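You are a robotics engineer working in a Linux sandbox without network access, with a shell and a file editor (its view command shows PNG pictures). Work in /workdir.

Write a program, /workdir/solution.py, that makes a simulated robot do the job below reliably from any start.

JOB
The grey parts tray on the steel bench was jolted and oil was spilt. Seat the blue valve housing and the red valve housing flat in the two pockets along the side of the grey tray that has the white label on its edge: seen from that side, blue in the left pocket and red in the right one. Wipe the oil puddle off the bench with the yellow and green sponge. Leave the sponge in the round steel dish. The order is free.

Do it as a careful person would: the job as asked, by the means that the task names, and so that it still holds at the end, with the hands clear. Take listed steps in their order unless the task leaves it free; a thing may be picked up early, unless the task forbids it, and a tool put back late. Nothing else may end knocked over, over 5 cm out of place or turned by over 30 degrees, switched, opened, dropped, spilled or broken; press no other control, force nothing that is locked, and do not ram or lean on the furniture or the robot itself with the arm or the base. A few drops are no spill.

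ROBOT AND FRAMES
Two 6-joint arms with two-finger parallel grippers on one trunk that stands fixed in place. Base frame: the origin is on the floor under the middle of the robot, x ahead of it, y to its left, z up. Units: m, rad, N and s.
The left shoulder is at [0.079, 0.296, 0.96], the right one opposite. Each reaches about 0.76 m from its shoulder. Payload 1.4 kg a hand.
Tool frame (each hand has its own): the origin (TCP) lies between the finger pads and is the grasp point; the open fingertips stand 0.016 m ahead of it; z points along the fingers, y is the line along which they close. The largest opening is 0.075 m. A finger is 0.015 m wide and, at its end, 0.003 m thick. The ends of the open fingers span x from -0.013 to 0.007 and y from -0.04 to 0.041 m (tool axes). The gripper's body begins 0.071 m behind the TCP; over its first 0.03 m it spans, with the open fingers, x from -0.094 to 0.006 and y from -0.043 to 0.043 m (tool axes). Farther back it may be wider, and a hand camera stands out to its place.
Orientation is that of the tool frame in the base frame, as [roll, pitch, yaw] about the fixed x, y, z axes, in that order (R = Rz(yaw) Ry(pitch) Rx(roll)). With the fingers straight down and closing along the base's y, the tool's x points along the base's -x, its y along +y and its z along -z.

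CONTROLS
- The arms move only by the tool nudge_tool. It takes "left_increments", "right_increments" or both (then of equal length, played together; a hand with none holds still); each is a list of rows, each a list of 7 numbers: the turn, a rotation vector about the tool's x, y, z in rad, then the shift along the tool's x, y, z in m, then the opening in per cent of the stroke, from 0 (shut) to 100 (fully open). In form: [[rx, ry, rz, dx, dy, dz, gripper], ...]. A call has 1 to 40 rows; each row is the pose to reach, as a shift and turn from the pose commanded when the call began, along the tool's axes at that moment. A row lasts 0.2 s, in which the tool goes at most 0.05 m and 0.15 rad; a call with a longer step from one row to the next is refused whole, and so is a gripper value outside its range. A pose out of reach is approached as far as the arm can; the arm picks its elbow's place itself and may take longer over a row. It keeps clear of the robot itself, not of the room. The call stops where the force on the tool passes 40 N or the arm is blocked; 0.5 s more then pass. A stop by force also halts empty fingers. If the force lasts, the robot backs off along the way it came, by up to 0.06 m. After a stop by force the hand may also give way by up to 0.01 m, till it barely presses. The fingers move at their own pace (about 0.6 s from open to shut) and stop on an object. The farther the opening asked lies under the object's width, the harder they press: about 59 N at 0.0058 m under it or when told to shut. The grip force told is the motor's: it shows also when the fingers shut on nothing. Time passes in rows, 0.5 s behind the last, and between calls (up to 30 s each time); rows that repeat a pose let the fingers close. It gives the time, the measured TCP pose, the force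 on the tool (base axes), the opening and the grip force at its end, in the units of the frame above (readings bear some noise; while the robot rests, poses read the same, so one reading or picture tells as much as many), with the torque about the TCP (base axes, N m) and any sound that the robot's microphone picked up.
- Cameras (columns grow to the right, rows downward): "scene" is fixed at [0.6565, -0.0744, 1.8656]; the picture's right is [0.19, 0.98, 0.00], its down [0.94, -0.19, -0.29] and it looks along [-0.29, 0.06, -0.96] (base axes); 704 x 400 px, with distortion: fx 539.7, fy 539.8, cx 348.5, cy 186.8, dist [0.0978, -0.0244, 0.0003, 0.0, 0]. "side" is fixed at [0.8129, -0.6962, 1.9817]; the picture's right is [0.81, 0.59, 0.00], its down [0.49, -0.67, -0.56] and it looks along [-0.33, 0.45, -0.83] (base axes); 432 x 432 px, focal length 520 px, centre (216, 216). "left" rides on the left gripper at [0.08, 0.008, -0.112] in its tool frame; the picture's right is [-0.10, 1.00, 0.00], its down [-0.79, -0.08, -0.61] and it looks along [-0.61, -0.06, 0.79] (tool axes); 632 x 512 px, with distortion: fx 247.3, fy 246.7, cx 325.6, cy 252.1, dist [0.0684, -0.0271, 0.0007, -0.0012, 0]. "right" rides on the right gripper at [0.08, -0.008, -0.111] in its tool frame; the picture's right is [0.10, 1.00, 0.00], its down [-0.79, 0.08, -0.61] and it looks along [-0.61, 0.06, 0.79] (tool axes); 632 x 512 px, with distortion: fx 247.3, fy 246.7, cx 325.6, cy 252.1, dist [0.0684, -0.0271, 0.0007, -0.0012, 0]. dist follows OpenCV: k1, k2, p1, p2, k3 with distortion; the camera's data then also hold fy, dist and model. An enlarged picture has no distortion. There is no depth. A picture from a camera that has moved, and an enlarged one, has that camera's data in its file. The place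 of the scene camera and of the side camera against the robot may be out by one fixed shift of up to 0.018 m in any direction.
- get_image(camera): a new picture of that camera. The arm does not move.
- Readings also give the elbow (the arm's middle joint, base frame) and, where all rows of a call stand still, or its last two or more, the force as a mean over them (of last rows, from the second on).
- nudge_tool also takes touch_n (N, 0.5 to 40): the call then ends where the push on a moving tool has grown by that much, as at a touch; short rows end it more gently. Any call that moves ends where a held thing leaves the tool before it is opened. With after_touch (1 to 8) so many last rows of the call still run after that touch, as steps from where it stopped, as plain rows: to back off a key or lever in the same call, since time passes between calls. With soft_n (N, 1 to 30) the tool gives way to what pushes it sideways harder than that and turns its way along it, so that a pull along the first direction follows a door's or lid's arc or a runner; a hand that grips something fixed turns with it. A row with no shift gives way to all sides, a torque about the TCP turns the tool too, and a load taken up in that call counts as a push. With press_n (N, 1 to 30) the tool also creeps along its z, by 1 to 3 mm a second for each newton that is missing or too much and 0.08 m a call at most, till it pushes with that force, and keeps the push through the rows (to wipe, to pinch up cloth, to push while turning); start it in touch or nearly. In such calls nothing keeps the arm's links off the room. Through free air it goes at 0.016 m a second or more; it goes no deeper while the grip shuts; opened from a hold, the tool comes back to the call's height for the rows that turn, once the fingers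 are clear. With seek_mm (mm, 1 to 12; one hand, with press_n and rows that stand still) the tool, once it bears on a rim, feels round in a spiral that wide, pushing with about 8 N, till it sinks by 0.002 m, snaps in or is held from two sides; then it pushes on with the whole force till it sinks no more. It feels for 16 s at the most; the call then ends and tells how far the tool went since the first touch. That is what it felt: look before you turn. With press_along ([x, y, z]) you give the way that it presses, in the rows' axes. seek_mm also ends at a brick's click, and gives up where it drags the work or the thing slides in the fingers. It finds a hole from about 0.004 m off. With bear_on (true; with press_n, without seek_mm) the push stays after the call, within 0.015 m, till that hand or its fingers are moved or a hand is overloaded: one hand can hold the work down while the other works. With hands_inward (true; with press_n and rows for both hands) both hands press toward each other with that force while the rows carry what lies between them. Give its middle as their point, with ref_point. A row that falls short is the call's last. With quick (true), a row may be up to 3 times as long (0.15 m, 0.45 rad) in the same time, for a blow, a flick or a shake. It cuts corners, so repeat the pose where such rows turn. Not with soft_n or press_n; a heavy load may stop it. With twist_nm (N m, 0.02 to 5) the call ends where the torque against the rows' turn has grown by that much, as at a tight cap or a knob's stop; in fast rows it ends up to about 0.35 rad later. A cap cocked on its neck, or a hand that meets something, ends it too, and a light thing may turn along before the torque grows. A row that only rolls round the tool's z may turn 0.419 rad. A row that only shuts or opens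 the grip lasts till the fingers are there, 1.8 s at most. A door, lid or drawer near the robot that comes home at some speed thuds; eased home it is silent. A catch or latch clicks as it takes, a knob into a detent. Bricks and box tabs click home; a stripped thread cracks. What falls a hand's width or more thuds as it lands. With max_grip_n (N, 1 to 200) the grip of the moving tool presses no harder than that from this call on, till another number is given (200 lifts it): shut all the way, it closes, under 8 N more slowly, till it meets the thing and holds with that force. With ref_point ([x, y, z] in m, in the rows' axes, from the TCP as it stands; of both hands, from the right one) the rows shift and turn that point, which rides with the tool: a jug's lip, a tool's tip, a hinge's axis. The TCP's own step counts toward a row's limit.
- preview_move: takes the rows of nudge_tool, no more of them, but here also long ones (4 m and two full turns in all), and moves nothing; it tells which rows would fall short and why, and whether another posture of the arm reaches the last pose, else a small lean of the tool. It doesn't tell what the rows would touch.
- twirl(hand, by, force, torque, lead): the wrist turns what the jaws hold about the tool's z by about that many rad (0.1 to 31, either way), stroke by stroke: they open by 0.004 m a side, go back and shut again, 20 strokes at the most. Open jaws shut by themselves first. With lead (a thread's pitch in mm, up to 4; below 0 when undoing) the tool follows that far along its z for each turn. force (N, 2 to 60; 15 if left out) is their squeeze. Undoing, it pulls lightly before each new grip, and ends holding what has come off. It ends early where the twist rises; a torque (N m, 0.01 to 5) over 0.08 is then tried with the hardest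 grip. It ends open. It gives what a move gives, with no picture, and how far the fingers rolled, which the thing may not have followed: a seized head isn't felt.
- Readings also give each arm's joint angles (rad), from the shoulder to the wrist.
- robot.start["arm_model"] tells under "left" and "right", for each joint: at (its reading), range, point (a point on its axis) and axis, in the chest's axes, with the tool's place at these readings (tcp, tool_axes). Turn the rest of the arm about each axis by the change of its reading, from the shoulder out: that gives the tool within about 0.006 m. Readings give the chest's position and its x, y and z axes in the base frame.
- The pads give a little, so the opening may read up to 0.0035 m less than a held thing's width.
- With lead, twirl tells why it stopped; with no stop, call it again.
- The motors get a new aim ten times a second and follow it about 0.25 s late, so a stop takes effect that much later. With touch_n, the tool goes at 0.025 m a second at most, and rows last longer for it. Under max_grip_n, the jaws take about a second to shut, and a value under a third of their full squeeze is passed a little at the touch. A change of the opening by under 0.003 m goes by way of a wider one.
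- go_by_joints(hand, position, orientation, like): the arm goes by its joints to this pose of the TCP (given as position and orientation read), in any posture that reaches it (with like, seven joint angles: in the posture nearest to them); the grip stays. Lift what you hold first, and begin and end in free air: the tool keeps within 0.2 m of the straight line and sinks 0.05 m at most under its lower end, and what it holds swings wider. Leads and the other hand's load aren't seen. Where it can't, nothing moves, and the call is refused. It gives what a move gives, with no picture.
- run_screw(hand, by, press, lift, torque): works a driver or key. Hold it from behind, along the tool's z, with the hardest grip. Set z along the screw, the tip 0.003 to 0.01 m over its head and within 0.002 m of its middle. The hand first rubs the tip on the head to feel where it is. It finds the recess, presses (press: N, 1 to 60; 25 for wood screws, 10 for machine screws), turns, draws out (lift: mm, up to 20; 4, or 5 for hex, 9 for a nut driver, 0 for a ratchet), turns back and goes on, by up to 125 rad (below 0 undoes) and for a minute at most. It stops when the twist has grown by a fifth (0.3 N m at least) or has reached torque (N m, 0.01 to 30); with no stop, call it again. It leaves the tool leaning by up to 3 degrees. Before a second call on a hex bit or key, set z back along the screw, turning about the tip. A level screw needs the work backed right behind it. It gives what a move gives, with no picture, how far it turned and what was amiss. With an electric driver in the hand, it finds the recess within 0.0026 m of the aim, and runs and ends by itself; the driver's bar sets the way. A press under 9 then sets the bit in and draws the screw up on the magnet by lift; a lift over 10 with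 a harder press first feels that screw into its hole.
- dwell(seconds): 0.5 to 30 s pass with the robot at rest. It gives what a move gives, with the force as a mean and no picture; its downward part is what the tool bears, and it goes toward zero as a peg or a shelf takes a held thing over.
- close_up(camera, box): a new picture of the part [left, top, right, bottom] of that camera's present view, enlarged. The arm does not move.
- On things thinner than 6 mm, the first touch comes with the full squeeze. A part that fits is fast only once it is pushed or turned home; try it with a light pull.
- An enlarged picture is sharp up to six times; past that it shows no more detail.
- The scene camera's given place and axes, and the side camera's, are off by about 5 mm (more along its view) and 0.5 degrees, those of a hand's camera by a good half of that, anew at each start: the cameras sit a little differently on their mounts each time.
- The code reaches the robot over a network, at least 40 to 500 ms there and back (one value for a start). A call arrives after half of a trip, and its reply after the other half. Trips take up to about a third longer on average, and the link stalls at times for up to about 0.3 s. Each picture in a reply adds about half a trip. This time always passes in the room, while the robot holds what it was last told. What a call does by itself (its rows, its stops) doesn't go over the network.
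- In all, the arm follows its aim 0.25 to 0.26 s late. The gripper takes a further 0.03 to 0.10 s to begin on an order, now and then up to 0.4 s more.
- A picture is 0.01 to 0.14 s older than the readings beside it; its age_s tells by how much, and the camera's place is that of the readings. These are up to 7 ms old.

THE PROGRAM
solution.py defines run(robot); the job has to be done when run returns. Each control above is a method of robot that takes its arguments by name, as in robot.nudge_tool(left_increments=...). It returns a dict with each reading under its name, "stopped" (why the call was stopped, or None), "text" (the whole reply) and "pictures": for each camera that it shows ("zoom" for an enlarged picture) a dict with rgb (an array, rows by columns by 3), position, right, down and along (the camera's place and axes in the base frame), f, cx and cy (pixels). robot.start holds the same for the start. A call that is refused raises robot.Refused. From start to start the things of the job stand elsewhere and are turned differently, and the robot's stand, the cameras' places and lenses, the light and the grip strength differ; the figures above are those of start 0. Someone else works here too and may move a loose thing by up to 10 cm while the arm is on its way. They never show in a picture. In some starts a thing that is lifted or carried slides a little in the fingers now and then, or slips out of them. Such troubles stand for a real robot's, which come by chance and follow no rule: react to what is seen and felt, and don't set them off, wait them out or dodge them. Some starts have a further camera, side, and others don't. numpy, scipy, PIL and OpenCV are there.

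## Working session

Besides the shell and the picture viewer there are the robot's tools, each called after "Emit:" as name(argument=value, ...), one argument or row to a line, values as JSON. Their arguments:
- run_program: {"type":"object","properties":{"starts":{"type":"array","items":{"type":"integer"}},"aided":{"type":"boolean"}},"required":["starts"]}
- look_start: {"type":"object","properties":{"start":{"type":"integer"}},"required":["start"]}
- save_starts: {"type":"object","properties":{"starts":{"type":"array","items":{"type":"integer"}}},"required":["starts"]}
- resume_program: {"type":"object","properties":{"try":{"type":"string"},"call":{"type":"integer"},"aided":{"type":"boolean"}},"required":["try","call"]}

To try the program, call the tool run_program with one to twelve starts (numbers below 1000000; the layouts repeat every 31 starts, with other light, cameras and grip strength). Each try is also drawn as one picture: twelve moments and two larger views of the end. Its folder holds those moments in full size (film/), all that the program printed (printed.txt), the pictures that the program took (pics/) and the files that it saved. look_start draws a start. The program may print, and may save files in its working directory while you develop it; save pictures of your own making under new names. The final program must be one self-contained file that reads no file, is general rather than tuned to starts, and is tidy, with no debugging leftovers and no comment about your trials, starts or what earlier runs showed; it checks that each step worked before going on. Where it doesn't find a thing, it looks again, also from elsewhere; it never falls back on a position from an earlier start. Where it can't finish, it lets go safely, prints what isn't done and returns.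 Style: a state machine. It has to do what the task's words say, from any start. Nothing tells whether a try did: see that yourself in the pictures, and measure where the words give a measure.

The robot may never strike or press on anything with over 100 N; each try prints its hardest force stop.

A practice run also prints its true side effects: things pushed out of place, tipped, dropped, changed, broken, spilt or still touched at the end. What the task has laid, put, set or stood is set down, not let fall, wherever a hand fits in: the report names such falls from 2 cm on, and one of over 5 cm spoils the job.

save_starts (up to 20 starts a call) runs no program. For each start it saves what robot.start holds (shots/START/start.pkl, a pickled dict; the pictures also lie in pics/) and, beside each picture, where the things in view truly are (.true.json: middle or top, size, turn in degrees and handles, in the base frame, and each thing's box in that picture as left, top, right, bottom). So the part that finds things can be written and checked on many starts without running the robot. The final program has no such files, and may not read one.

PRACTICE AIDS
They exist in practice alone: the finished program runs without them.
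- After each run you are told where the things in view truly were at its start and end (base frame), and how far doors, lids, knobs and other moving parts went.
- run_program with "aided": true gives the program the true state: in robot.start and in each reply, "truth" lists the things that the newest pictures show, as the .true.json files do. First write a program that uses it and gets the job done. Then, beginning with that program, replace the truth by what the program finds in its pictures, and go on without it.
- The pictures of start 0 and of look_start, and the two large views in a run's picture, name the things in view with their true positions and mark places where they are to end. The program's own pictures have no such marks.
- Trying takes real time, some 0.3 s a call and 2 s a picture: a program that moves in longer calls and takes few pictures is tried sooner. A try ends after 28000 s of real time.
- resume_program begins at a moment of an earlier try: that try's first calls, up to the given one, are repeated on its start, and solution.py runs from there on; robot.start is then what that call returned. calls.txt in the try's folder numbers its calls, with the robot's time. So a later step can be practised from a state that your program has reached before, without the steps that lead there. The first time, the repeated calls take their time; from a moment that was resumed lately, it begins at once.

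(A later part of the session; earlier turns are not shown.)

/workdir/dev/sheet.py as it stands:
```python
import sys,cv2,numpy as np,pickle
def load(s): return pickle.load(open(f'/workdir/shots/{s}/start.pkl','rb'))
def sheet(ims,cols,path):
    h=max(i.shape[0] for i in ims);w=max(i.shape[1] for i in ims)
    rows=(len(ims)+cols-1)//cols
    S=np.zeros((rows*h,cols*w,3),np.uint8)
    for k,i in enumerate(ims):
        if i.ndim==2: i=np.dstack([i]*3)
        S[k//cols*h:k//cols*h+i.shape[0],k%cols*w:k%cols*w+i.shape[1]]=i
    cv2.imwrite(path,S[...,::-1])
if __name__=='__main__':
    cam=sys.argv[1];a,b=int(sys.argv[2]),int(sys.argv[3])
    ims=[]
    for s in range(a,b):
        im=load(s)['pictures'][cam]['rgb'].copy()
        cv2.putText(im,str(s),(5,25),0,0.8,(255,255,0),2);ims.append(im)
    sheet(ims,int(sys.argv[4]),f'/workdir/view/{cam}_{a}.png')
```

```bash
cd /workdir && sed -n 1,330p src/d_job.py
```

```text
# ---------------------------------------------------------------- seeing

# How far a fit may turn and shift from its guess: standard deviations about and along x, y, z.
FROM_AFAR = np.array([0.003, 0.003, 0.1, 0.02, 0.02, 0.02])
FROM_HAND = np.array([0.06, 0.06, 0.1, 0.01, 0.01, 0.01])
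ANY_LEAN = np.array([0.2, 0.2, 0.1, 0.01, 0.01, 0.01])


def turned(pose, yaws):
    return [pose @ level(0, 0, 0, yaw) for yaw in yaws]


def about(pose, shape):
    """The pose and a few slight turns of it."""
    return turned(pose, [0.0] if shape is DISH else np.radians([0, -4, 4, -8, 8]))


def leaned(poses, lean, pivot):
    """The poses, and each of them leaned about the pivot in eight directions."""
    leans = lattice((0, -lean, lean), (0, -lean, lean), *[[0]] * 4)
    return [perturbed(pose, change, pivot) for change in leans for pose in poses]


def best_near(picture, shape, guesses, reach, spread):
    """The best good fit within reach of the guesses, or None."""
    middle = guesses[0][:2, 3]
    step = 0.002 if reach > 0.03 or shape in (TRAY, DISH) else 0.001
    fits = match(picture, shape, guesses, middle - reach, middle + reach, spread, step)
    fits.append(refine(picture, shape, guesses[0], guesses[0], spread, apply(guesses[0], shape.top), 0.004))
    return max((fit for fit in fits if fit.good), key=lambda fit: fit.score, default=None)


class Eyes:
    """Keeps the map and the hands' poses up to date from pictures."""
    STRIPS = ((0.1, 0.56), (-0.25, 0.25), (-0.62, -0.1))

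    def __init__(self, robot, bench):
        self.bench = bench
        self.fixed = [Camera(robot, name) for name in ('scene', 'side') if name in robot.start['pictures']]

    def survey(self):
        """Map the bench with the fixed cameras, dropping from the map what they do not show."""
        bench, overview = self.bench, self.fixed[0].picture()
        for shape in THINGS:
            if not (self.confirm(overview, shape) or any(self.spot(shape, *view) for view in self.views(overview))):
                bench.things.pop(shape, None)
        bench.note_others(overview.without(*bench.solids()))
        if bench.oil is None:
            any(self.spot_oil(*view) for view in self.views(overview))

    def views(self, overview):
        """Camera, picture and area: the overview first, then close-ups, then the other camera."""
        yield self.fixed[0], overview, *WORK_AREA
        for camera, strip in product(self.fixed, self.STRIPS):
            low, high = np.c_[WORK_AREA[:, 0], strip]
            yield camera, camera.picture(lattice(*zip(low, high), [BENCH])), low, high

    def note_resting(self, picture, shape, pose):
        """Map a pose seen from afar, slid along the line of sight to the height at which the thing rests."""
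        height = BENCH + {None: 0, TRAY: POCKET_FLOOR, DISH: DISH_FLOOR}[self.bench.base_at(shape, pose)]
        place = picture.onto_plane(apply(pose, shape.top), height + shape.size[2])
        self.bench.things[shape] = level(*place[:2], height, yaw_of(pose))

    def confirm(self, picture, shape):
        """Whether the thing still lies about where the map has it."""
        if shape not in self.bench:
            return False
        fit = best_near(picture, shape, about(self.bench[shape], shape), 0.02, FROM_AFAR)
        if fit is None or fit.support < 0.7:
            return False
        self.note_resting(picture, shape, fit.pose)
        return True

    def spot(self, shape, camera, picture, low, high):
        """Whether the shape shows within the area, and in a close-up too."""
        spread = FROM_AFAR if camera in self.fixed else FROM_HAND
        blanks = [] if shape is TRAY else self.bench.blanks()
        guesses = turned(level(*(low + high) / 2, BENCH, 0), shape.yaws)
        for candidate in match(picture, shape, guesses, low, high, spread):
            if candidate.support > 0.4 and all(sideways(candidate.pose, blank) > 0.015 for blank in blanks):
                close = camera.picture(apply(candidate.pose, shape.corners(0.04)))
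                fit = best_near(close, shape, about(candidate.pose, shape), 0.01, spread)
                if fit:
                    self.note_resting(close, shape, fit.pose)
                    return True
        return False

    def spot_oil(self, camera, picture, low, high):
        """Whether the puddle shows within the area."""
        puddle = find_puddle(picture.without(*self.bench.solids()), low, high)
        if puddle is not None:
            self.bench.oil = max(puddle, self.oil_near(camera, puddle), key=len)
        return puddle is not None

    def oil_near(self, camera, puddle):
        """The places with oil that a close-up shows at and beside the puddle's place."""
        low, high = puddle[:, :2].min(axis=0) - (0.015, 0.06), puddle[:, :2].max(axis=0) + (0.04, 0.08)
        picture = camera.picture(lattice(*zip(low, high), [BENCH])).without(*self.bench.solids())
        return np.concatenate([np.empty((0, 3)), *oil_patches(picture, low, high, 2e-5)])

    def sight(self, hand, shape, wide=False):
        """Look at a thing, and at what it lies on, with the hand's camera.

        A close look that fails is followed by a wide one, which also finds a thing that was moved.
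        """
        bench = self.bench
        picture = hand.picture(None if wide else apply(hand.pose, lattice((-0.045, 0.06), (-0.06, 0.06), [0.02])))
        if hand.load is not None:
            self.sight_load(hand, picture)
        for thing in filter(None, (bench.base_of(shape), shape)):
            fit = self.find(hand, picture, thing, wide)
            if fit is None and wide:
                raise Setback(f'the {hand.side} camera does not show the {thing.name}')
            if fit is None:
                return self.sight(hand, shape, True)
            if bench.base_at(thing, fit.pose) is None and tilt_of(fit.pose) < 0.17:
                picture.pose = self.register(hand, thing, fit.pose) @ picture.pose
            else:
                bench.place(thing, fit.pose)

    def find(self, hand, picture, shape, wide):
        """The best fit in a hand's picture, trying ever looser guesses until one is clearly right."""
        bench, known = self.bench, self.bench[shape]
        if shape in (TRAY, DISH):
            picture = picture.without(*bench.solids(TRAY, DISH))
        if bench.base_of(shape) is None:
            spread, lean, pivot = FROM_HAND, 0.07, hand.pose[:3, 3]
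        else:
            spread, lean, pivot = ANY_LEAN, 0.25, known[:3, 3]
        attempts = [(about(known, shape), 0.04 if wide else 0.015)]
        if wide:
            attempts.append((leaned(about(known, shape), lean, pivot), 0.04))
            attempts.append((turned(level(*known[:3, 3], 0), shape.yaws), 0.13))
        fits = []
        for guesses, reach in attempts:
            fits += filter(None, [best_near(picture, bench.showing(shape, known), guesses, reach, spread)])
            if fits and fits[-1].support > 0.8:
                break
        return max(fits, key=lambda fit: fit.score, default=None)

    def register(self, hand, shape, seen):
        """Learn the hand's error from a thing that stands flat on the bench; returns the correction.

        A misfit too large to be the hand's means that the thing has been moved.
        """
        known = self.bench[shape]
        flat = perturbed(seen, np.r_[np.cross(seen[:3, 2], UP), 0, 0, 0], hand.pose[:3, 3])
        turn = wrapped(yaw_of(flat) - yaw_of(known), np.pi)
        if sideways(flat, known) < hand.doubt and abs(turn) < 0.14:
            pose = level(*known[:2, 3], BENCH, yaw_of(flat) - turn)
        else:
            pose = level(*flat[:2, 3], BENCH, yaw_of(flat))
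        correction = pose @ inv(seen)
        self.bench.place(shape, pose)
        hand.correct(correction)
        return correction

    def sight_load(self, hand, picture):
        """Measure how the load sits in the fingers, then mask it in the picture."""
        load = hand.load
        if load is SPONGE:
            held = picture.share(green, apply(hand.load_pose, load.inside * (1, 0.5, 1))) > 0.3
        else:
            shape = self.bench.showing(load, hand.load_pose)
            swings = [hand.pose @ frame(axes=rotation((0, swing, 0))) @ hand.in_hand for swing in np.radians([0, -12, 12, -24, 24])]
            fit = refine(picture, shape, swings[0], swings[0], ANY_LEAN, hand.pose[:3, 3], 0.004)
            if fit.support < 0.8:
                fit = max(filter(None, (fit, best_near(picture, shape, swings, 0.025, ANY_LEAN))), key=lambda fit: fit.score)
            held = fit.good
            if held:
                hand.in_hand = inv(hand.pose) @ fit.pose
        if not held:
            raise Setback(f'the {load.name} does not sit in the fingers as it should')
        picture.hide(apply(hand.load_pose, load.corners(0.006 if load is SPONGE else 0)))


# ---------------------------------------------------------------- planning

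@dataclass
class Grasp:
    """The tool's pose in the thing's frame, and the openings before and at the grip."""
    tool: np.ndarray
    opening: float
    width: float
    cost: float


TIP_HEIGHT = 0.0105
SPONGE_WAIST = 0.032
ANY_TURN = np.radians([0, 180, 15, 195, -15, 165, 30, 210, -30, 150, 60, 240, -60, 120, 90, 270])


@lru_cache
def grasps(shape):
    """The ways to grip the thing from above, best first, with leans that extend the arm's reach."""
    if shape is SPONGE:
        ways, most_roll = [(turn, SPONGE_WAIST, FULL_OPENING, 0) for turn in (0, 2)], 24
    else:
        length, width = shape.size[:2]
        ways, most_roll = [(turn, width, width + room, cost) for turn in (0, 2) for room, cost in ((0.026, 0), (0.014, 6))], 12
        ways += [(turn, length, FULL_OPENING, 22) for turn in (1, 3)]
    found = []
    for (turn, width, opening, cost), pitch, roll in product(ways, range(-48, 49, 4), range(-most_roll, most_roll + 1, 4)):
        tool = tool_pose((0, 0, 0), turn * np.pi / 2, np.radians([roll, pitch, 0]))
        tips = np.r_[finger_points(width, -1), finger_points(width, 1)].reshape(-1, 3)
        pad = apply(tool, (-0.002, 0, 0.008))
        tool[:3, 3] = -pad[0], -pad[1], TIP_HEIGHT - apply(tool, tips)[:, 2].min()
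        found.append(Grasp(tool, opening, width, cost + 0.5 * abs(pitch) + 0.01 * pitch ** 2 + 2.5 * abs(roll)))
    return sorted(found, key=lambda grasp: grasp.cost)


def reach_cost(hand, pose):
    margin = min(hand.margin(pose), hand.margin(raised(pose, 0.02)))
    return np.inf if margin < 0 else 120 * max(0, 0.12 - margin)


def best_place(hand, in_hand, opening, blocks, poses):
    """Of several poses for a load, the one that suits the hand best, with its cost; earlier ones are preferred."""
    best, least = poses[0], np.inf
    for rank, pose in enumerate(poses):
        tool = pose @ inv(in_hand)
        cost = 0.5 * rank + 20000 * max(0, 0.002 - clearance(blocks, apply(tool, hand_points(opening))))
        if cost < least and (cost := cost + reach_cost(hand, tool)) < least:
            best, least = pose, cost
    return best, least


def plan_grasp(hand, shape, bench, destinations):
    """The cheapest grasp that is in reach and clear and can put the thing at a destination, with its cost."""
    best, least, blocks = None, 200.0, bench.blocks(shape)
    for grasp in grasps(shape):
        if grasp.cost >= least:
            break
        tool = bench[shape] @ grasp.tool
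        gap = clearance(blocks, apply(tool, hand_points(grasp.opening)))
        cost = grasp.cost + 4000 * max(0, 0.009 - gap) + 2 * angle_between(tool, hand.pose)
        if gap > 0.002 and cost < least and (cost := cost + reach_cost(hand, tool)) < least:
            cost += best_place(hand, inv(grasp.tool), grasp.width, blocks, destinations)[1]
            if cost < least:
                best, least = grasp, cost
    return best, least


def travel(hand, bench, goal, within=0.005):
    """Go to the goal no higher than is needed to clear everything on the way."""
    points, margin = hand_points(max(hand.opening, hand.wanted_opening)), 0.03
    if hand.load is not None:
        length, width, _ = hand.load.size
        underside = lattice(np.linspace(-0.5, 0.5, 5) * length, np.linspace(-0.5, 0.5, 3) * width, [0])
        points, margin = np.r_[points, apply(hand.in_hand, underside)], 0.014
    start, blocks = hand.pose, bench.blocks()
    for height in min(start[2, 3], goal[2, 3]) + np.arange(0, 0.25, 0.005):
        first, second = (raised(pose, max(0, height - pose[2, 3])) for pose in (start, goal))
        if clearance(blocks, np.concatenate([apply(pose, points) for pose in tool_path(first, second, 0.015)])) > margin:
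            break
    stride = 0.03 if hand.load is None else 0.02
    if distance(start, first) > 0.003:
        hand.move(first, 0.015, 0.005)
    if distance(second, goal) > 0.003:
        hand.move(second, stride, 0.008)
        stride = 0.012
    hand.move(goal, stride, within)


def vantage(place, height):
    """A pose of the tool from which its camera shows the place clear of the fingers."""
    return tool_pose((place[0], place[1], BENCH + height), 0, (0, -0.3, 0))


# ---------------------------------------------------------------- the job

class State(Enum):
    SURVEY = auto()
    SEARCH = auto()
    CHOOSE = auto()
    READ_LABEL = auto()
    PICK = auto()
    SEAT = auto()
    WIPE = auto()
    STOW = auto()
    CHECK_BENCH = auto()
    PUT_DOWN = auto()
    RECOVER = auto()
    FINISH = auto()
    DONE = auto()


class Job:
    """The state machine: each state is the method of that name, which returns the next state."""
    MOST_TRIES = 7
    MOST_SETBACKS = 24
    HOVER = 0.06

    def __init__(self, robot):
        self.bench = Map()
        self.eyes = Eyes(robot, self.bench)
        self.hands = Hand(robot, 'left'), Hand(robot, 'right')
        self.hand, self.thing, self.relay = self.hands[0], None, False
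        self.tries, self.seated = Counter(), set()
        self.label_read, self.oil_left, self.bench_clean = False, None, False

    def run(self):
        state, setbacks = State.SURVEY, 0
        while state is not State.DONE:
            try:
                state = getattr(self, state.name.lower())()
            except Setback as setback:
                print(f'{state.name}: {setback}')
                setbacks += 1
                state = State.RECOVER if setbacks < self.MOST_SETBACKS else State.FINISH

    # ---- what is done and what to do

    def undone(self):
        """What is not done yet, each with the thing to pick up for it."""
        bench = self.bench
        left = [(housing, f'the {housing.name} is not seated') for housing in (BLUE, RED) if housing not in self.seated]
        if bench.oil is None:
            left.append((None, 'the oil was not found'))
        elif not self.bench_clean:
            left.append((SPONGE, 'the oil is not wiped up'))
        if not (SPONGE in bench and DISH in bench and sideways(bench[SPONGE], bench[DISH]) < 0.022):
            left.append((SPONGE, 'the sponge is not in the dish'))
        return left

    def owner(self, base):
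        """The hand on the side of the tray or the dish."""
        return self.hands[int(self.bench[base][1, 3] < 0)]
```

```bash
cd /workdir && sed -n 330,604p src/d_job.py
```

```text
        return self.hands[int(self.bench[base][1, 3] < 0)]

    def goals(self, shape):
        if shape is SPONGE:
            return turned(raised(self.bench[DISH], DISH_FLOOR), ANY_TURN - yaw_of(self.bench[DISH]))
        return turned(self.bench.pocket(shape), (0, np.pi))

    def handy_places(self, shape, near):
        """Free places on the bench, near a pose, where the hand that needs the thing reaches it easily."""
        spots = self.bench.free_spots(shape)
        hand = self.owner(BASES[shape]) if BASES[shape] in self.bench else self.hand
        stretch = abs(norm(spots - hand.arm.points[0, :2], axis=1) - 0.38)
        spots = spots[np.argsort(norm(spots - near[:2, 3], axis=1) + 5 * np.maximum(stretch - 0.06, 0))]
        if not len(spots):
            raise Setback(f'there is no free place for the {shape.name}')
        return [pose for spot in spots[:12:4] for pose in turned(level(*spot, BENCH, 0), ANY_TURN)]

    def plan(self, hand, shape, relay):
        destinations = self.handy_places(shape, self.bench[shape]) if relay else self.goals(shape)
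        return plan_grasp(hand, shape, self.bench, destinations)

    def best_for_load(self, poses):
        return best_place(self.hand, self.hand.in_hand, self.hand.opening, self.bench.blocks(), poses)[0]

    # ---- shared moves

    def park(self, *hands):
        for hand in hands:
            if distance(hand.pose, hand.parking) > 0.06:
                travel(hand, self.bench, hand.parking, None)

    def steer(self, shape, goal, within):
        """Bring the hand to goal(), which depends on the map, as its camera sees the shape."""
        hand = self.hand
        for _ in range(6):
            if sideways(hand.pose, goal()) > 0.02:
                travel(hand, self.bench, goal())
            else:
                hand.move(goal(), 0.008, 0.7 * within)
            self.eyes.sight(hand, shape)
            if miss(hand.pose, goal()) < within and angle_between(hand.pose, goal()) < 0.04:
                return
            within *= 1.12
        raise Setback(f'the {hand.side} hand does not come to its place over the {shape.name}')

    def let_go(self, lift):
        hand, shape = self.hand, self.hand.load
        self.bench.things[shape] = hand.load_pose
        hand.release(FULL_OPENING if shape is SPONGE else min(hand.opening + 0.014, FULL_OPENING))
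        hand.move(raised(hand.pose, lift), 0.01, 0.008)

    # ---- the states

    def survey(self):
        self.park(*self.hands)
        self.eyes.survey()
        return State.CHOOSE if len(self.bench.things) == len(THINGS) and self.bench.oil is not None else State.SEARCH

    def search(self):
        """Look with the hands' cameras for what the fixed ones do not show."""
        bench = self.bench
        for hand in self.hands:
            self.hand = hand
            for x, y in ((0.34, 0.32), (0.48, 0.32), (0.46, 0.1), (0.32, 0.08)):
                if len(bench.things) == len(THINGS) and bench.oil is not None:
                    break
                place = np.array([x, y * hand.sign])
                travel(hand, bench, vantage(place, 0.2), None)
                view = hand, hand.picture(), place - (0.12, 0.22), place + (0.24, 0.22)
                for shape in THINGS:
                    if shape not in bench:
                        self.eyes.spot(shape, *view)
                if bench.oil is None:
                    self.eyes.spot_oil(*view)
            self.park(hand)
        return State.CHOOSE

    def choose(self):
        """Take up the easiest open task; a thing that cannot go straight to its goal is first put within reach."""
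        bench = self.bench
        self.seated = {housing for housing in self.seated
                       if housing in bench and TRAY in bench and sideways(bench[housing], bench.pocket(housing)) < 0.012}
        tasks = {shape for shape, _ in self.undone() if shape in bench and BASES[shape] in bench and self.tries[shape] < self.MOST_TRIES}
        if TRAY in bench and not self.label_read:
            if self.tries[TRAY] < 3:
                return State.READ_LABEL
            tasks &= {SPONGE}
        for relay in (False, True):
            options = []
            for shape, hand in product(tasks, self.hands):
                if relay or hand is self.owner(BASES[shape]):
                    grasp, cost = self.plan(hand, shape, relay)
                    if grasp:
                        options.append((cost + 30 * (shape is SPONGE) + 20 * self.tries[shape], shape, hand))
            if options:
                _, self.thing, self.hand = min(options, key=lambda option: option[0])
                self.relay = relay
                self.tries[self.thing] += 1
                return State.PICK
        return State.FINISH

    def read_label(self):
        """Find the side of the tray that has the label; each try looks from another place."""
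        bench = self.bench
        hand = self.hand = self.owner(TRAY)
        back, aside, height = ((0.1, 0, 0.09), (0.12, 0.03, 0.12), (0.08, -0.03, 0.07))[self.tries[TRAY]]
        self.tries[TRAY] += 1
        travel(hand, bench, vantage(bench[TRAY][:2, 3] - (back, aside), height))
        self.eyes.sight(hand, TRAY, wide=True)
        for other in self.hands:
            if other is not hand:
                other.shift_error[:2], other.doubt = hand.shift_error[:2], 0.022
        picture = hand.picture(apply(bench[TRAY], lattice([-TRAY.size[0] / 2], (-0.095, 0.095), (-0.02, 0.04))))
        if not shows_label(picture, bench[TRAY]):
            raise Setback('no white label shows on the side of the grey tray with the empty pockets')
        self.label_read = True
        return State.CHOOSE

    def pick(self):
        hand, shape, bench = self.hand, self.thing, self.bench
        self.park(*(other for other in self.hands if other is not hand))
        for look in range(5):
            grasp = self.plan(hand, shape, self.relay)[0]
            if grasp is None:
                raise Setback(f'the {hand.side} hand finds no grip on the {shape.name}')
            hover = raised(bench[shape] @ grasp.tool, self.HOVER)
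            if look and sideways(hand.pose, hover) < 0.03 and angle_between(hand.pose, hover) < 0.5:
                break
            hand.wanted_opening = FULL_OPENING
            travel(hand, bench, hover, 0.012)
            self.eyes.sight(hand, shape, wide=True)
        hand.wanted_opening = grasp.opening
        planned_at = bench[shape]

        def at(height):
            pose = bench[shape]
            if sideways(pose, planned_at) > 0.01 or abs(wrapped(yaw_of(pose) - yaw_of(planned_at), np.pi)) > 0.2:
                raise Setback(f'the {shape.name} is not where it was seen before')
            if angle_between(pose, planned_at) > np.pi / 2:
                pose = pose @ level(0, 0, 0, np.pi)
            return raised(pose @ grasp.tool, height)

        self.steer(shape, lambda: at(shape.size[2] - TIP_HEIGHT + 0.012), 0.004)
        self.steer(shape, lambda: at(0), 0.002)
        in_hand = inv(hand.pose) @ bench.things.pop(shape)
        in_hand[1, 3] = (inv(grasp.tool))[1, 3]
        self.seated.discard(shape)
        hand.grip(shape, in_hand, *((SPONGE_WAIST, 15) if shape is SPONGE else (0, 200)))
        if abs(hand.opening - grasp.width) > (0.016 if shape is SPONGE else 0.004):
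            hand.release(grasp.opening)
            raise Setback(f'the fingers have not shut squarely on the {shape.name}')
        hand.move(raised(hand.pose, 0.018), 0.006, 0.004)
        self.eyes.sight_load(hand, hand.picture(apply(hand.load_pose, shape.corners(0.025))))
        if self.relay:
            return State.PUT_DOWN
        if shape is not SPONGE:
            return State.SEAT
        return State.STOW if bench.oil is None or self.bench_clean else State.WIPE

    def seat(self):
        hand, shape, bench = self.hand, self.thing, self.bench
        in_tray = inv(bench[TRAY]) @ self.best_for_load(self.goals(shape))

        def at(height):
            return hand.holding(raised(bench[TRAY] @ in_tray, height))

        travel(hand, bench, at(0.025))
        self.eyes.sight(hand, TRAY, wide=True)
        for _ in range(3):
            self.steer(TRAY, lambda: at(0.013), 0.0015)
            tips = apply(at(0), hand_points(hand.opening))[:, 2].min() - BENCH
            hand.move(at(max(0, TRAY.size[2] + 0.001 - tips)), 0.003)
            self.eyes.sight(hand, TRAY)
            if apply(hand.load_pose, shape.corners())[::2, 2].max() < BENCH + TRAY.size[2] - 0.003:
                break
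        else:
            raise Setback(f'the {shape.name} does not go into its pocket')
        self.let_go(0.03)
        self.eyes.sight(hand, shape)
        pose, pocket = bench[shape], bench.pocket(shape)
        if sideways(pose, pocket) > 0.0055 or abs(pose[2, 3] - pocket[2, 3]) > 0.004 or tilt_of(pose) > 0.09:
            raise Setback(f'the {shape.name} does not lie flat in its pocket')
        self.seated.add(shape)
        return State.SURVEY

    def wipe(self):
        hand, bench = self.hand, self.bench
        oil = bench.oil if self.oil_left is None else self.oil_left
        for _ in range(3):
            self.wipe_over(oil)
            travel(hand, bench, hand.holding(raised(self.best_for_load(self.goals(SPONGE)), 0.045)))
            oil = self.eyes.oil_near(self.eyes.fixed[0], bench.oil)
            if len(oil) < 0.01 * len(bench.oil):
                break
        return State.STOW

    def wipe_over(self, oil):
        """Press the sponge over the oil broadside, in one or two lanes."""
        hand, bench = self.hand, self.bench
        lane = self.best_for_load(turned(level(*oil[:, :2].mean(axis=0), BENCH, 0), ANY_TURN))
        way = 1 if lane[1, 1] > 0 else -1
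        spots = apply(inv(lane), oil) * (1, way, 1)
        low, high = spots.min(axis=0), spots.max(axis=0)
        across, spare = (low[0] + high[0]) / 2, (high[0] - low[0] - 0.05) / 2
        rim = outline(*SPONGE.size[:2], SPONGE.radius, (0, 0, 0.012), 0.01)[0]
        for x in ([across - spare, across + spare] if spare > 0.003 else [across]):
            stops = [lane @ frame((x, way * y, 0)) for y in np.arange(low[1] - 0.005, high[1] + 0.035, 0.005)]
            stops = [stop for stop in stops if clearance(bench.blocks(), apply(stop, rim)) > 0.011]
            if len(stops) < 2:
                raise Setback('there is no room to wipe')
            travel(hand, bench, hand.holding(raised(stops[0], 0.015)))
            hand.move(hand.holding(stops[0]), 0.005)
            down = [float(value) for value in -UP @ hand.pose[:3, :3]]
            hand.move(hand.holding(stops[-1]), 0.01, press_n=4, press_along=down)
            hand.move(raised(hand.pose, 0.025), 0.01, 0.004)

    def stow(self):
        hand, bench = self.hand, self.bench
        in_dish = inv(bench[DISH]) @ self.best_for_load(self.goals(SPONGE))

        def at(height):
            return hand.holding(raised(bench[DISH] @ in_dish, height))

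        if sideways(hand.pose, at(0.045)) > 0.01 or angle_between(hand.pose, at(0.045)) > 0.1:
            travel(hand, bench, at(0.045))
        self.eyes.sight(hand, DISH, wide=True)
        self.steer(DISH, lambda: at(0.04), 0.004)
        hand.move(at(0.006), 0.008, 0.003)
        hand.move(at(0), 0.004)
        self.let_go(0.06)
        return State.SURVEY if bench.oil is None or self.bench_clean else State.CHECK_BENCH

    def check_bench(self):
        """Look at the puddle's place from nearby, where no glare hides oil."""
        hand, bench = self.hand, self.bench
        travel(hand, bench, vantage(bench.oil.mean(axis=0) + (0.02, 0, 0), 0.12), None)
        oil = self.eyes.oil_near(hand, bench.oil)
        self.bench_clean = len(oil) < 0.02 * len(bench.oil)
        self.oil_left = None if self.bench_clean else oil
        return State.SURVEY

    def put_down(self):
        """Set the load on a free place of the bench, to be gripped anew."""
        hand = self.hand
        place = self.best_for_load(self.handy_places(hand.load, hand.load_pose))
        travel(hand, self.bench, hand.holding(raised(place, 0.015)))
        hand.move(hand.holding(place), 0.005)
        self.let_go(0.05)
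        return State.SURVEY

    def recover(self):
        if self.hand.load is not None:
            return State.PUT_DOWN
        self.hand.move(raised(self.hand.pose, 0.05), 0.012)
        return State.SURVEY

    def finish(self):
        """Lower what is still held until it bears, let go, clear the hands and report."""
        hand = self.hand
        if hand.load is not None:
            with suppress(Setback):
                hand.move(raised(hand.pose, BENCH - hand.load_pose[2, 3]), 0.004, touch_n=15)
        if hand.load is not None:
            with suppress(Setback):
                self.let_go(0.05)
        for hand in self.hands:
            with suppress(Setback):
                self.park(hand)
        left = [words for _, words in self.undone()]
        print('Not done: ' + '; '.join(left) if left else 'The job is done.')
        return State.DONE


def run(robot):
    Job(robot).run()
```

```bash
cd /workdir && cat dev/hooks.py dev/build.sh dev/st.sh dev/lg.sh dev/t_plan.py; ls runs | tail -20; ls dev
```

```text
# ======== dev hooks
import time as _time, traceback as _tb, builtins as _bi, pickle as _pk
np.set_printoptions(precision=4, suppress=True, linewidth=220)
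_LOG = open('log.txt', 'w'); _N = [0]; _T = [0.0]; _CALLS = [0]
def _log(*a):
    _bi.print(f'[{_CALLS[0]:3d} {_T[0]:6.1f}]', *a, file=_LOG, flush=True)
def print(*a):
    _bi.print(*a); _log('PRINT', *a)
def _ps(p):
    return f'({p[0,3]*1000:.1f},{p[1,3]*1000:.1f},{p[2,3]*1000:.1f}) yaw{np.degrees(yaw_of(p)):.1f} tilt{min(np.degrees(tilt_of(p)),180-np.degrees(tilt_of(p))):.1f}'
def _draw(p, shape, pose, tag):
    im = np.clip(p.rgb, 0, 255).astype(np.uint8).copy(); im[p.hidden > 0] = im[p.hidden > 0] * 0.6 + np.array([0, 0, 50])
    if pose is not None:
        for u in p.pixels(shape.visible_edges(pose, p.eye)[0]):
            cv2.circle(im, tuple(np.round(u * 16).astype(int).tolist()), 14, (255, 0, 255), -1, cv2.LINE_AA, 4)
    _N[0] += 1
    cv2.imwrite(f'f{_CALLS[0]:03d}_{_N[0]:02d}_{tag}.jpg', im[..., ::-1])
def _wrap(owner, name):
    def deco(f):
        old = getattr(owner, name) if not isinstance(owner, dict) else owner[name]
        def new(*a, **k): return f(old, *a, **k)
        if isinstance(owner, dict): owner[name] = new
        else: setattr(owner, name, new)
    return deco
_LASTFITS = []
@_wrap(globals(), 'match')
def _(old, *a, **k):
    r = old(*a, **k); _LASTFITS[:] = r; return r
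@_wrap(globals(), 'best_near')
def _(old, picture, shape, guesses, reach, spread):
    f = old(picture, shape, guesses, reach, spread); g = f or (_LASTFITS[0] if _LASTFITS else None)
    _log('   fit', shape.name, reach, 'OK ' if f else 'BAD', g and f's{g.support:.2f} c{g.colour:.2f} v{g.seen:.2f} {_ps(g.pose)}')
    if spread is not FROM_AFAR or f is None:
        _draw(picture, shape, g and g.pose, shape.name.split()[0] + ('' if f else '_BAD'))
    return f
@_wrap(Eyes, 'sight_load')
def _(old, self, hand, picture):
    before = hand.in_hand; hid = picture.hidden.copy()
    try: old(self, hand, picture)
    finally:
        d = hand.in_hand @ inv(before); after = picture.hidden; picture.hidden = hid
        g = refine(picture, hand.load, hand.load_pose, hand.load_pose, ANY_LEAN, hand.pose[:3, 3], 0.001)
        _log('   load', f's{g.support:.2f} c{g.colour:.2f}', _ps(hand.load_pose), 'inhand', (hand.in_hand[:3, 3] * 1000).round(1), 'dturn', np.degrees(rotation_vector(d[:3, :3])).round(1))
        if abs(d[:3, 3]).max() > 0.0015 or hand.load is SPONGE or g.support < 0.7: _draw(picture, hand.load, hand.load_pose, 'load')
        picture.hidden = after
@_wrap(Hand, 'correct')
def _(old, self, c):
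    old(self, c); _log('   err', self.side, (self.shift_error * 1000).round(1), np.degrees(rotation_vector(self.turn_error)).round(1))
@_wrap(Hand, 'follow')
def _(old, self, poses, **o):
    try: return old(self, poses, **o)
    finally:
        g = poses[-1]; _log(' move', self.side, len(poses), _ps(self.pose), 'miss', ((self.reading - g)[:3, 3] * 1000).round(1), round(np.degrees(angle_between(self.reading, g)), 1), 'F', self._r[self.side + '_force'], 'open', self.opening, self._r[self.side + '_grasp_force'], o or '', self._r.get('stopped') or '')
@_wrap(Hand, 'set_opening')
def _(old, self, *a, **o):
    try: old(self, *a, **o)
    finally: _log(' grip', a, self.opening, self._r[self.side + '_grasp_force'], _ps(self.pose), self._r.get('stopped') or '')
@_wrap(Hand, 'read')
def _(old, self, reply):
    self._r = reply; _T[0] = reply['clock']; old(self, reply)
@_wrap(globals(), 'plan_grasp')
def _(old, hand, shape, bench, *a):
    t = _time.process_time(); g, c = old(hand, shape, bench, *a); pose = bench[shape]
    _log('   plan', hand.side, shape.name, _ps(pose), g and f'tool {_ps(pose @ g.tool)} open {g.opening:.3f} w {g.width} base {g.cost:.1f}', round(c, 1), f'{_time.process_time()-t:.1f}s'); return g, c
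@_wrap(Eyes, 'survey')
def _(old, self):
    r = old(self)
    for s, p in self.bench.things.items(): _log('   map', s.name, _ps(p))
    _log('   others', [(b.pose[:2, 3].round(3).tolist(), np.round(b.size, 3).tolist()) for b in self.bench.others])
    if self.bench.oil is not None: _log('   oil', len(self.bench.oil), self.bench.oil.min(0)[:2], self.bench.oil.max(0)[:2])
    return r
@_wrap(Eyes, 'oil_near')
def _(old, self, camera, puddle):
    r = old(self, camera, puddle); _log('   oilnear', getattr(camera, 'name', 'hand'), len(puddle), len(r), *((r.min(0)[:2], r.max(0)[:2]) if len(r) else ())); return r
@_wrap(globals(), 'oil_patches')
def _(old, picture, low, high, least):
    r = old(picture, low, high, least)
    if least < 1e-4:
        v, seen, _p = picture.top_view(low, high, BENCH, 0.001); im = np.clip(v, 0, 255).astype(np.uint8); im[~seen] //= 2; m = im.copy()
        for q in r:
            for u in q: cv2.circle(m, (int((u[1] - low[1]) * 1000), int((u[0] - low[0]) * 1000)), 1, (255, 0, 255), -1)
        _N[0] += 1; cv2.imwrite(f'f{_CALLS[0]:03d}_{_N[0]:02d}_oil.jpg', np.vstack([im, m])[..., ::-1])
    return r
@_wrap(Eyes, 'find')
def _(old, self, hand, picture, shape, wide):
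    if wide:
        _N[0] += 1; _pk.dump(dict(rgb=np.clip(picture.rgb, 0, 255).astype(np.uint8), hidden=picture.hidden, pose=picture.pose, focal=picture.focal, centre=picture.centre, dist=picture.dist, hand=hand.pose, shape=shape.name, things={s.name: p for s, p in self.bench.things.items()}), open(f'w{_CALLS[0]:03d}_{_N[0]:02d}.pkl', 'wb'))
    return old(self, hand, picture, shape, wide)
@_wrap(globals(), 'shows_label')
def _(old, picture, tray):
    def b(ys): return picture.sample(picture.pixels(apply(tray, lattice([-TRAY.size[0] / 2], ys, np.linspace(0.004, 0.012, 5))))[None])[0].min(axis=2)
    e = np.linspace(0.045, 0.08, 8); _log('   label', np.percentile(b(np.linspace(-0.022, 0.022, 30)), 70) / np.median(b(np.r_[e, -e])))
    return old(picture, tray)
for _s in State:
    if hasattr(Job, _s.name.lower()):
        @_wrap(Job, _s.name.lower())
        def _(old, self, _s=_s):
            _log('STATE', _s.name, self.thing and self.thing.name); return old(self)
class _Counting:
    def __init__(s, r): s._r = r
    def __getattr__(s, n):
        v = getattr(s._r, n)
        if n in ('start', 'Refused'): return v
        def call(**k):
            _CALLS[0] += 1
            r = v(**k)
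            if 'truth' in r:
                _log('   truth', [(t['name'][:6], t.get('centre'), t.get('yaw'), t.get('tilt')) for t in r['truth'] if 'centre' in t and t['centre'][0] < 0.7])
            return r
        return call
_run = run
def run(robot):
    t = _time.process_time()
    try: _run(_Counting(robot))
    except Exception: print(_tb.format_exc()[-1500:])
    print('calls', _CALLS[0], 'clock', _T[0], 'cpu', round(_time.process_time() - t))
#!/bin/bash
cd /workdir; cat src/a_vision.py src/b_arms.py src/c_map.py src/d_job.py > dev/core.py
if [ "$1" = clean ]; then cp dev/core.py solution.py; else cat dev/core.py dev/hooks.py > solution.py; fi
python3 -m py_compile solution.py && wc -l solution.py
#!/bin/bash
grep 'STATE\|PRINT' /workdir/runs/$1/log.txt | grep -v 'SURVEY\|CHOOSE\|RECOVER' | sed -e 's/^\[ *\([0-9]*\) *[0-9.]*\] */\1 /; s/STATE //; s/ housing//; s/PRINT [A-Z_]*:/!/; s/ None//' | cut -c1-48 | tr '\n' ';'; echo
#!/bin/bash
# lg.sh RUN FROM TO : log lines between calls, compact
awk -v a=$2 -v b=$3 '{n=substr($0,2,3)+0; if(n>=a&&n<=b) print}' /workdir/runs/$1/log.txt | grep -v ' map \| others ' | sed -e 's/^\[ *\([0-9]*\) *[0-9.]*\] */\1 /' -e 's/ F \[[^]]*\] open [0-9.]* [0-9.]*//' -e 's/  */ /g' -e 's/ housing//; s/grey tray/tray/' | cut -c1-${4:-150}
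import sys,time,pickle; sys.path[:0]=['/workdir/dev','/workdir/src']
from core import *
from sheet import load; from truth import truth; from kin import sponge_yaw
class R: pass
def world(s):
    T=truth(s); H=sorted([t for t in T if t['name']=='valve housing' and t['centre'][2]<0.815],key=lambda t:t['centre'][0])
    pk=[t for t in T if 'first pocket' in t['name']][0]['top']; sp=[t for t in T if t['name']=='sponge'][0]; di=[t for t in T if t['name']=='screw dish'][0]['top']
    r=R(); r.start=load(s); j=Job(r); b=j.bench
    b.things={TRAY:level(pk[0]+.036,pk[1]-.047,.8,0),DISH:level(*di[:2],.8,0),SPONGE:level(*sp['centre'][:2],.8,sponge_yaw(sp)),BLUE:level(*H[0]['centre'][:2],.8,np.radians(H[0]['yaw'])),RED:level(*H[1]['centre'][:2],.8,np.radians(H[1]['yaw']))}
    b.others=[Block(level(pk[0]+.238,pk[1]-.227,.8,0),(.15,.195,.045)),Block(level(pk[0]+.25,pk[1]-.526,.8,0),(.09,.09,.17))]
    return j
if __name__=='__main__':
  for s in range(31):
    j=world(s); o=[]; t=time.time()
    for sh in(BLUE,RED,SPONGE):
        h=j.owner(BASES[sh])
        g,c=j.plan(h,sh,False)
        o.append(f'{sh.name[:4]} '+('NONE' if g is None else f'c{c:5.1f} base{g.cost:5.1f} lean{180-np.degrees(tilt_of(g.tool)):3.0f} roll{np.degrees(np.arcsin(g.tool[2,1])):3.0f} o{g.opening*1000:.0f}'))
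    print(s,' | '.join(o),round(time.time()-t,1),flush=True)
007_start0
007_start12
007_start5
007_start8
008_start3
008_start7
009_start0
009_start12
009_start3
009_start7
010_start3
010_start7
011_start0
011_start12
011_start15
011_start18
011_start28
011_start29
011_start3
011_start30
a_vision_v0.py
base.py
build.sh
core.py
err0.py
fing.py
fing2.py
hooks.py
kin.py
lg.sh
m.py
probe_head.py
sheet.py
st.sh
t_err.py
t_far.py
t_far2.py
t_fing.py
t_meas.py
t_meas2.py
t_oil2.py
t_plan.py
t_pud.py
t_scene.py
t_servo.py
t_servo2.py
truth.py
```

```bash
cd /workdir && for r in 011_start0 011_start12 011_start15 011_start18 011_start28 011_start29 011_start3 011_start30; do echo "== $r"; dev/st.sh $r; done; python3 dev/t_plan.py
```

```text
== 011_start0
9 READ_LABEL;12 PICK red;23 SEAT red;35 ! the red does not lie flat in its pocket;38 PICK blue;47 ! the blue is not in the fingers;53 PICK blue;67 SEAT blue;93 PICK red;95 ! the left hand finds no grip on the red;98 PICK sponge;107 ! the sponge is not where it was seen before;112 PICK red;114 ! the left hand finds no grip on the red;117 PICK sponge;126 ! the sponge is not where it was seen before;131 PICK red;133 ! the left hand finds no grip on the red;136 PICK sponge;145 ! the right camera does not show the sponge;150 PICK red;152 ! the left hand finds no grip on the red;155 PICK sponge;163 ! the sponge is not where it was seen before;168 PICK red;170 ! the left hand finds no grip on the red;173 PICK sponge;182 ! the sponge is not where it was seen before;187 PICK red;189 ! the left hand finds no grip on the red;192 PICK sponge;203 ! the right camera does not show the sponge;208 PICK sponge;219 ! the right camera does not show the sponge;223 FINISH sponge;223 PRINT Not done: the red is not seated; the o;223 PRINT calls 223 clock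 361.2 cpu 79;
== 011_start12
9 READ_LABEL;12 PICK blue;21 SEAT blue;37 PICK red;49 SEAT red;64 PICK sponge;87 WIPE sponge;88 ! the sponge is not in the fingers;93 PICK sponge;122 ! the right hand does not come to its place ;126 PICK sponge;140 ! the sponge is not where it was seen before;144 FINISH sponge;144 PRINT Not done: the oil is not wiped up; the;144 PRINT calls 144 clock 241.2 cpu 57;
== 011_start15
9 READ_LABEL;12 PICK blue;21 SEAT blue;36 PICK sponge;45 WIPE sponge;53 STOW sponge;60 CHECK_BENCH sponge;64 PICK red;74 SEAT red;86 ! the red does not lie flat in its pocket;90 PICK red;99 SEAT red;111 ! the red does not lie flat in its pocket;114 PICK red;124 SEAT red;138 FINISH red;138 PRINT The job is done.;138 PRINT calls 138 clock 188.7 cpu 31;
== 011_start18
16 READ_LABEL;20 PICK blue;32 SEAT blue;62 PICK red;70 ! the red is not where it was seen before;73 PICK red;79 ! the red is not where it was seen before;82 PICK red;88 ! the red is not where it was seen before;91 PICK sponge;108 WIPE sponge;147 STOW sponge;155 CHECK_BENCH sponge;171 PICK red;177 ! the red is not where it was seen before;180 PICK red;187 ! the left hand was stopped: stopped in row ;190 PICK red;199 ! the red is not where it was seen before;202 PICK red;206 ! the left camera does not show the red;210 FINISH red;210 PRINT Not done: the red is not seated;210 PRINT calls 210 clock 271.5 cpu 42;
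== 011_start28
9 READ_LABEL;12 PICK blue;25 SEAT blue;38 PICK red;49 SEAT red;70 PICK sponge;85 WIPE sponge;103 STOW sponge;110 CHECK_BENCH sponge;114 FINISH sponge;114 PRINT The job is done.;114 PRINT calls 114 clock 167.0 cpu 15;
== 011_start29
9 READ_LABEL;12 PICK blue;21 SEAT blue;36 PICK sponge;52 WIPE sponge;66 STOW sponge;76 CHECK_BENCH sponge;80 PICK red;91 SEAT red;105 FINISH red;105 PRINT The job is done.;105 PRINT calls 105 clock 160.7 cpu 23;
== 011_start3
9 READ_LABEL;12 PICK blue;21 SEAT blue;25 ! the blue is not in the fingers;31 PICK red;43 SEAT red;59 PICK sponge;79 WIPE sponge;95 STOW sponge;104 CHECK_BENCH sponge;108 PICK blue;125 SEAT blue;144 ! the left hand does not come to its place o;144 PUT_DOWN blue;152 PICK blue;164 SEAT blue;184 ! the blue does not lie flat in its pocket;187 PICK blue;202 SEAT blue;223 FINISH blue;223 PRINT The job is done.;223 PRINT calls 223 clock 308.0 cpu 26;
== 011_start30
9 READ_LABEL;12 PICK blue;21 SEAT blue;46 ! the left hand does not come to its place ov;46 PUT_DOWN blue;55 PICK blue;68 SEAT blue;93 ! the left hand does not come to its place ov;93 PUT_DOWN blue;101 PICK blue;110 SEAT blue;139 ! the left hand does not come to its place o;139 PUT_DOWN blue;148 PICK red;174 SEAT red;193 PICK blue;202 SEAT blue;223 ! the left hand does not come to its place o;223 PUT_DOWN blue;231 PICK blue;244 SEAT blue;265 ! the left hand does not come to its place o;265 PUT_DOWN blue;273 PICK blue;284 SEAT blue;323 ! the blue does not go into its pocket;323 PUT_DOWN blue;331 PICK sponge;334 ! the right hand finds no grip on the sponge;339 PICK blue;352 SEAT blue;368 ! the blue does not lie flat in its pocket;371 PICK sponge;374 ! the right camera does not show the sponge;378 PICK sponge;381 ! the right camera does not show the sponge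;385 PICK sponge;388 ! the right camera does not show the sponge;392 PICK sponge;395 ! the right camera does not show the sponge;399 PICK sponge;402 ! the right camera does not show the sponge;406 PICK sponge;409 ! the right camera does not show the sponge;413 FINISH sponge;413 PRINT Not done: the blue is not seated; the ;413 PRINT calls 413 clock 691.5 cpu 172;
0 blue c  2.9 base  0.0 lean  0 roll  0 o54 | red  c  2.6 base  0.0 lean  0 roll  0 o54 | spon c 32.7 base 31.0 lean 36 roll  0 o75 1.8
1 blue c  0.7 base  0.0 lean  0 roll  0 o54 | red  c  5.4 base  4.6 lean  8 roll  0 o54 | spon c 30.4 base 20.0 lean  8 roll  8 o75 1.3
2 blue c  1.7 base  0.0 lean  0 roll  0 o54 | red  c  4.5 base  2.2 lean  4 roll  0 o54 | spon c  8.0 base  4.6 lean  8 roll  0 o75 0.2
3 blue c  0.1 base  0.0 lean  0 roll  0 o54 | red  c  2.4 base  0.0 lean  0 roll  0 o54 | spon c  4.2 base  2.2 lean  4 roll  0 o75 0.2
4 blue c  1.6 base  0.0 lean  0 roll  0 o54 | red  c  5.8 base  4.6 lean  8 roll  0 o54 | spon c  9.2 base  7.4 lean 12 roll  0 o75 0.3
5 blue c  1.3 base  0.0 lean  0 roll  0 o54 | red  c 18.7 base 17.8 lean 24 roll  0 o54 | spon c  6.3 base  4.6 lean  8 roll  0 o75 0.7
6 blue c  2.5 base  0.0 lean  0 roll  0 o54 | red  c  5.8 base  4.6 lean  8 roll  0 o54 | spon c 14.0 base 10.6 lean 16 roll  0 o75 0.3
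7 blue c  2.3 base  0.0 lean  0 roll  0 o54 | red  c  7.9 base  7.4 lean 12 roll  0 o54 | spon c  2.1 base  0.0 lean  0 roll  0 o75 0.2
8 blue c  6.2 base  6.0 lean  0 roll  0 o42 | red  c 14.7 base 14.0 lean 20 roll  0 o54 | spon c  5.4 base  0.0 lean  0 roll  0 o75 0.5
9 blue c  0.7 base  0.0 lean  0 roll  0 o54 | red  c  4.0 base  2.2 lean  4 roll  0 o54 | spon c 28.9 base 26.2 lean 32 roll  0 o75 1.0
10 blue c  6.5 base  6.0 lean  0 roll  0 o42 | red  c  4.9 base  4.6 lean  8 roll  0 o54 | spon c  0.6 base  0.0 lean  0 roll  0 o75 0.2
11 blue c  2.1 base  0.0 lean  0 roll  0 o54 | red  c  6.1 base  4.6 lean  8 roll  0 o54 | spon c  4.4 base  0.0 lean  0 roll  0 o75 0.1
12 blue c  0.3 base  0.0 lean  0 roll  0 o54 | red  c  8.0 base  7.4 lean 12 roll  0 o54 | spon c 76.7 base 50.0 lean 20 roll 20 o75 2.2
13 blue c  1.0 base  0.0 lean  0 roll  0 o54 | red  c 11.7 base 10.6 lean 16 roll  0 o54 | spon c 16.5 base 10.6 lean 16 roll  0 o75 0.5
14 blue c  1.5 base  0.0 lean  0 roll  0 o54 | red  c  5.6 base  4.6 lean  8 roll  0 o54 | spon c 33.6 base 21.8 lean 28 roll  0 o75 1.1
15 blue c  1.5 base  0.0 lean  0 roll  0 o54 | red  c 38.0 base 36.0 lean 12 roll-12 o42 | spon c  1.3 base  0.0 lean  0 roll  0 o75 1.2
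16 blue c  0.7 base  0.0 lean  0 roll  0 o54 | red  c  3.0 base  0.0 lean  0 roll  0 o54 | spon c 15.2 base 14.0 lean 20 roll  0 o75 0.4
17 blue c  3.1 base  0.0 lean  0 roll  0 o54 | red  c  9.2 base  0.0 lean  0 roll  0 o54 | spon c  3.4 base  0.0 lean  0 roll  0 o75 0.1
18 blue c  0.7 base  0.0 lean  0 roll  0 o54 | red  c 11.8 base 10.6 lean 16 roll  0 o54 | spon c 23.4 base 21.8 lean 28 roll  0 o75 0.8
19 blue c  1.7 base  0.0 lean  0 roll  0 o54 | red  c 19.3 base 17.8 lean 24 roll  0 o54 | spon c  5.9 base  4.6 lean  8 roll  0 o75 1.0
20 blue c  1.3 base  0.0 lean  0 roll  0 o54 | red  c  7.9 base  7.4 lean 12 roll  0 o54 | spon c  7.0 base  4.6 lean  8 roll  0 o75 0.2
21 blue c  2.7 base  0.0 lean  0 roll  0 o54 | red  c 12.4 base 10.6 lean 16 roll  0 o54 | spon c 12.8 base 10.6 lean 16 roll  0 o75 0.4
22 blue c  2.1 base  0.0 lean  0 roll  0 o54 | red  c  2.6 base  0.0 lean  0 roll  0 o54 | spon c 16.0 base 10.0 lean  4 roll -4 o75 0.5
23 blue c  0.7 base  0.0 lean  0 roll  0 o54 | red  c  9.6 base  7.4 lean 12 roll  0 o54 | spon c 10.4 base  7.4 lean 12 roll  0 o75 0.3
24 blue c  3.0 base  0.0 lean  0 roll  0 o54 | red  c  3.0 base  2.2 lean  4 roll  0 o54 | spon c 15.0 base 12.2 lean  6 roll  4 o75 0.3
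25 blue c  0.5 base  0.0 lean  0 roll  0 o54 | red  c  9.8 base  7.4 lean 12 roll  0 o54 | spon c 11.7 base 10.6 lean 16 roll  0 o75 0.5
26 blue c  1.9 base  0.0 lean  0 roll  0 o54 | red  c  9.6 base  7.4 lean 12 roll  0 o54 | spon c 25.2 base 21.8 lean 28 roll  0 o75 1.0
27 blue c  2.0 base  0.0 lean  0 roll  0 o54 | red  c  4.5 base  2.2 lean  4 roll  0 o54 | spon c  2.9 base  0.0 lean  0 roll  0 o75 0.1
28 blue c  0.2 base  0.0 lean  0 roll  0 o54 | red  c 24.8 base 24.2 lean  4 roll  0 o75 | spon c 14.3 base 10.0 lean  4 roll -4 o75 0.3
29 blue c  2.8 base  0.0 lean  0 roll  0 o54 | red  c 25.7 base 22.2 lean  9 roll -8 o54 | spon c  2.2 base  0.0 lean  0 roll  0 o75 0.7
30 blue c  0.1 base  0.0 lean  0 roll  0 o54 | red  c 45.0 base 43.8 lean 28 roll  0 o75 | spon c 76.6 base 67.0 lean 49 roll -7 o75 9.2
```

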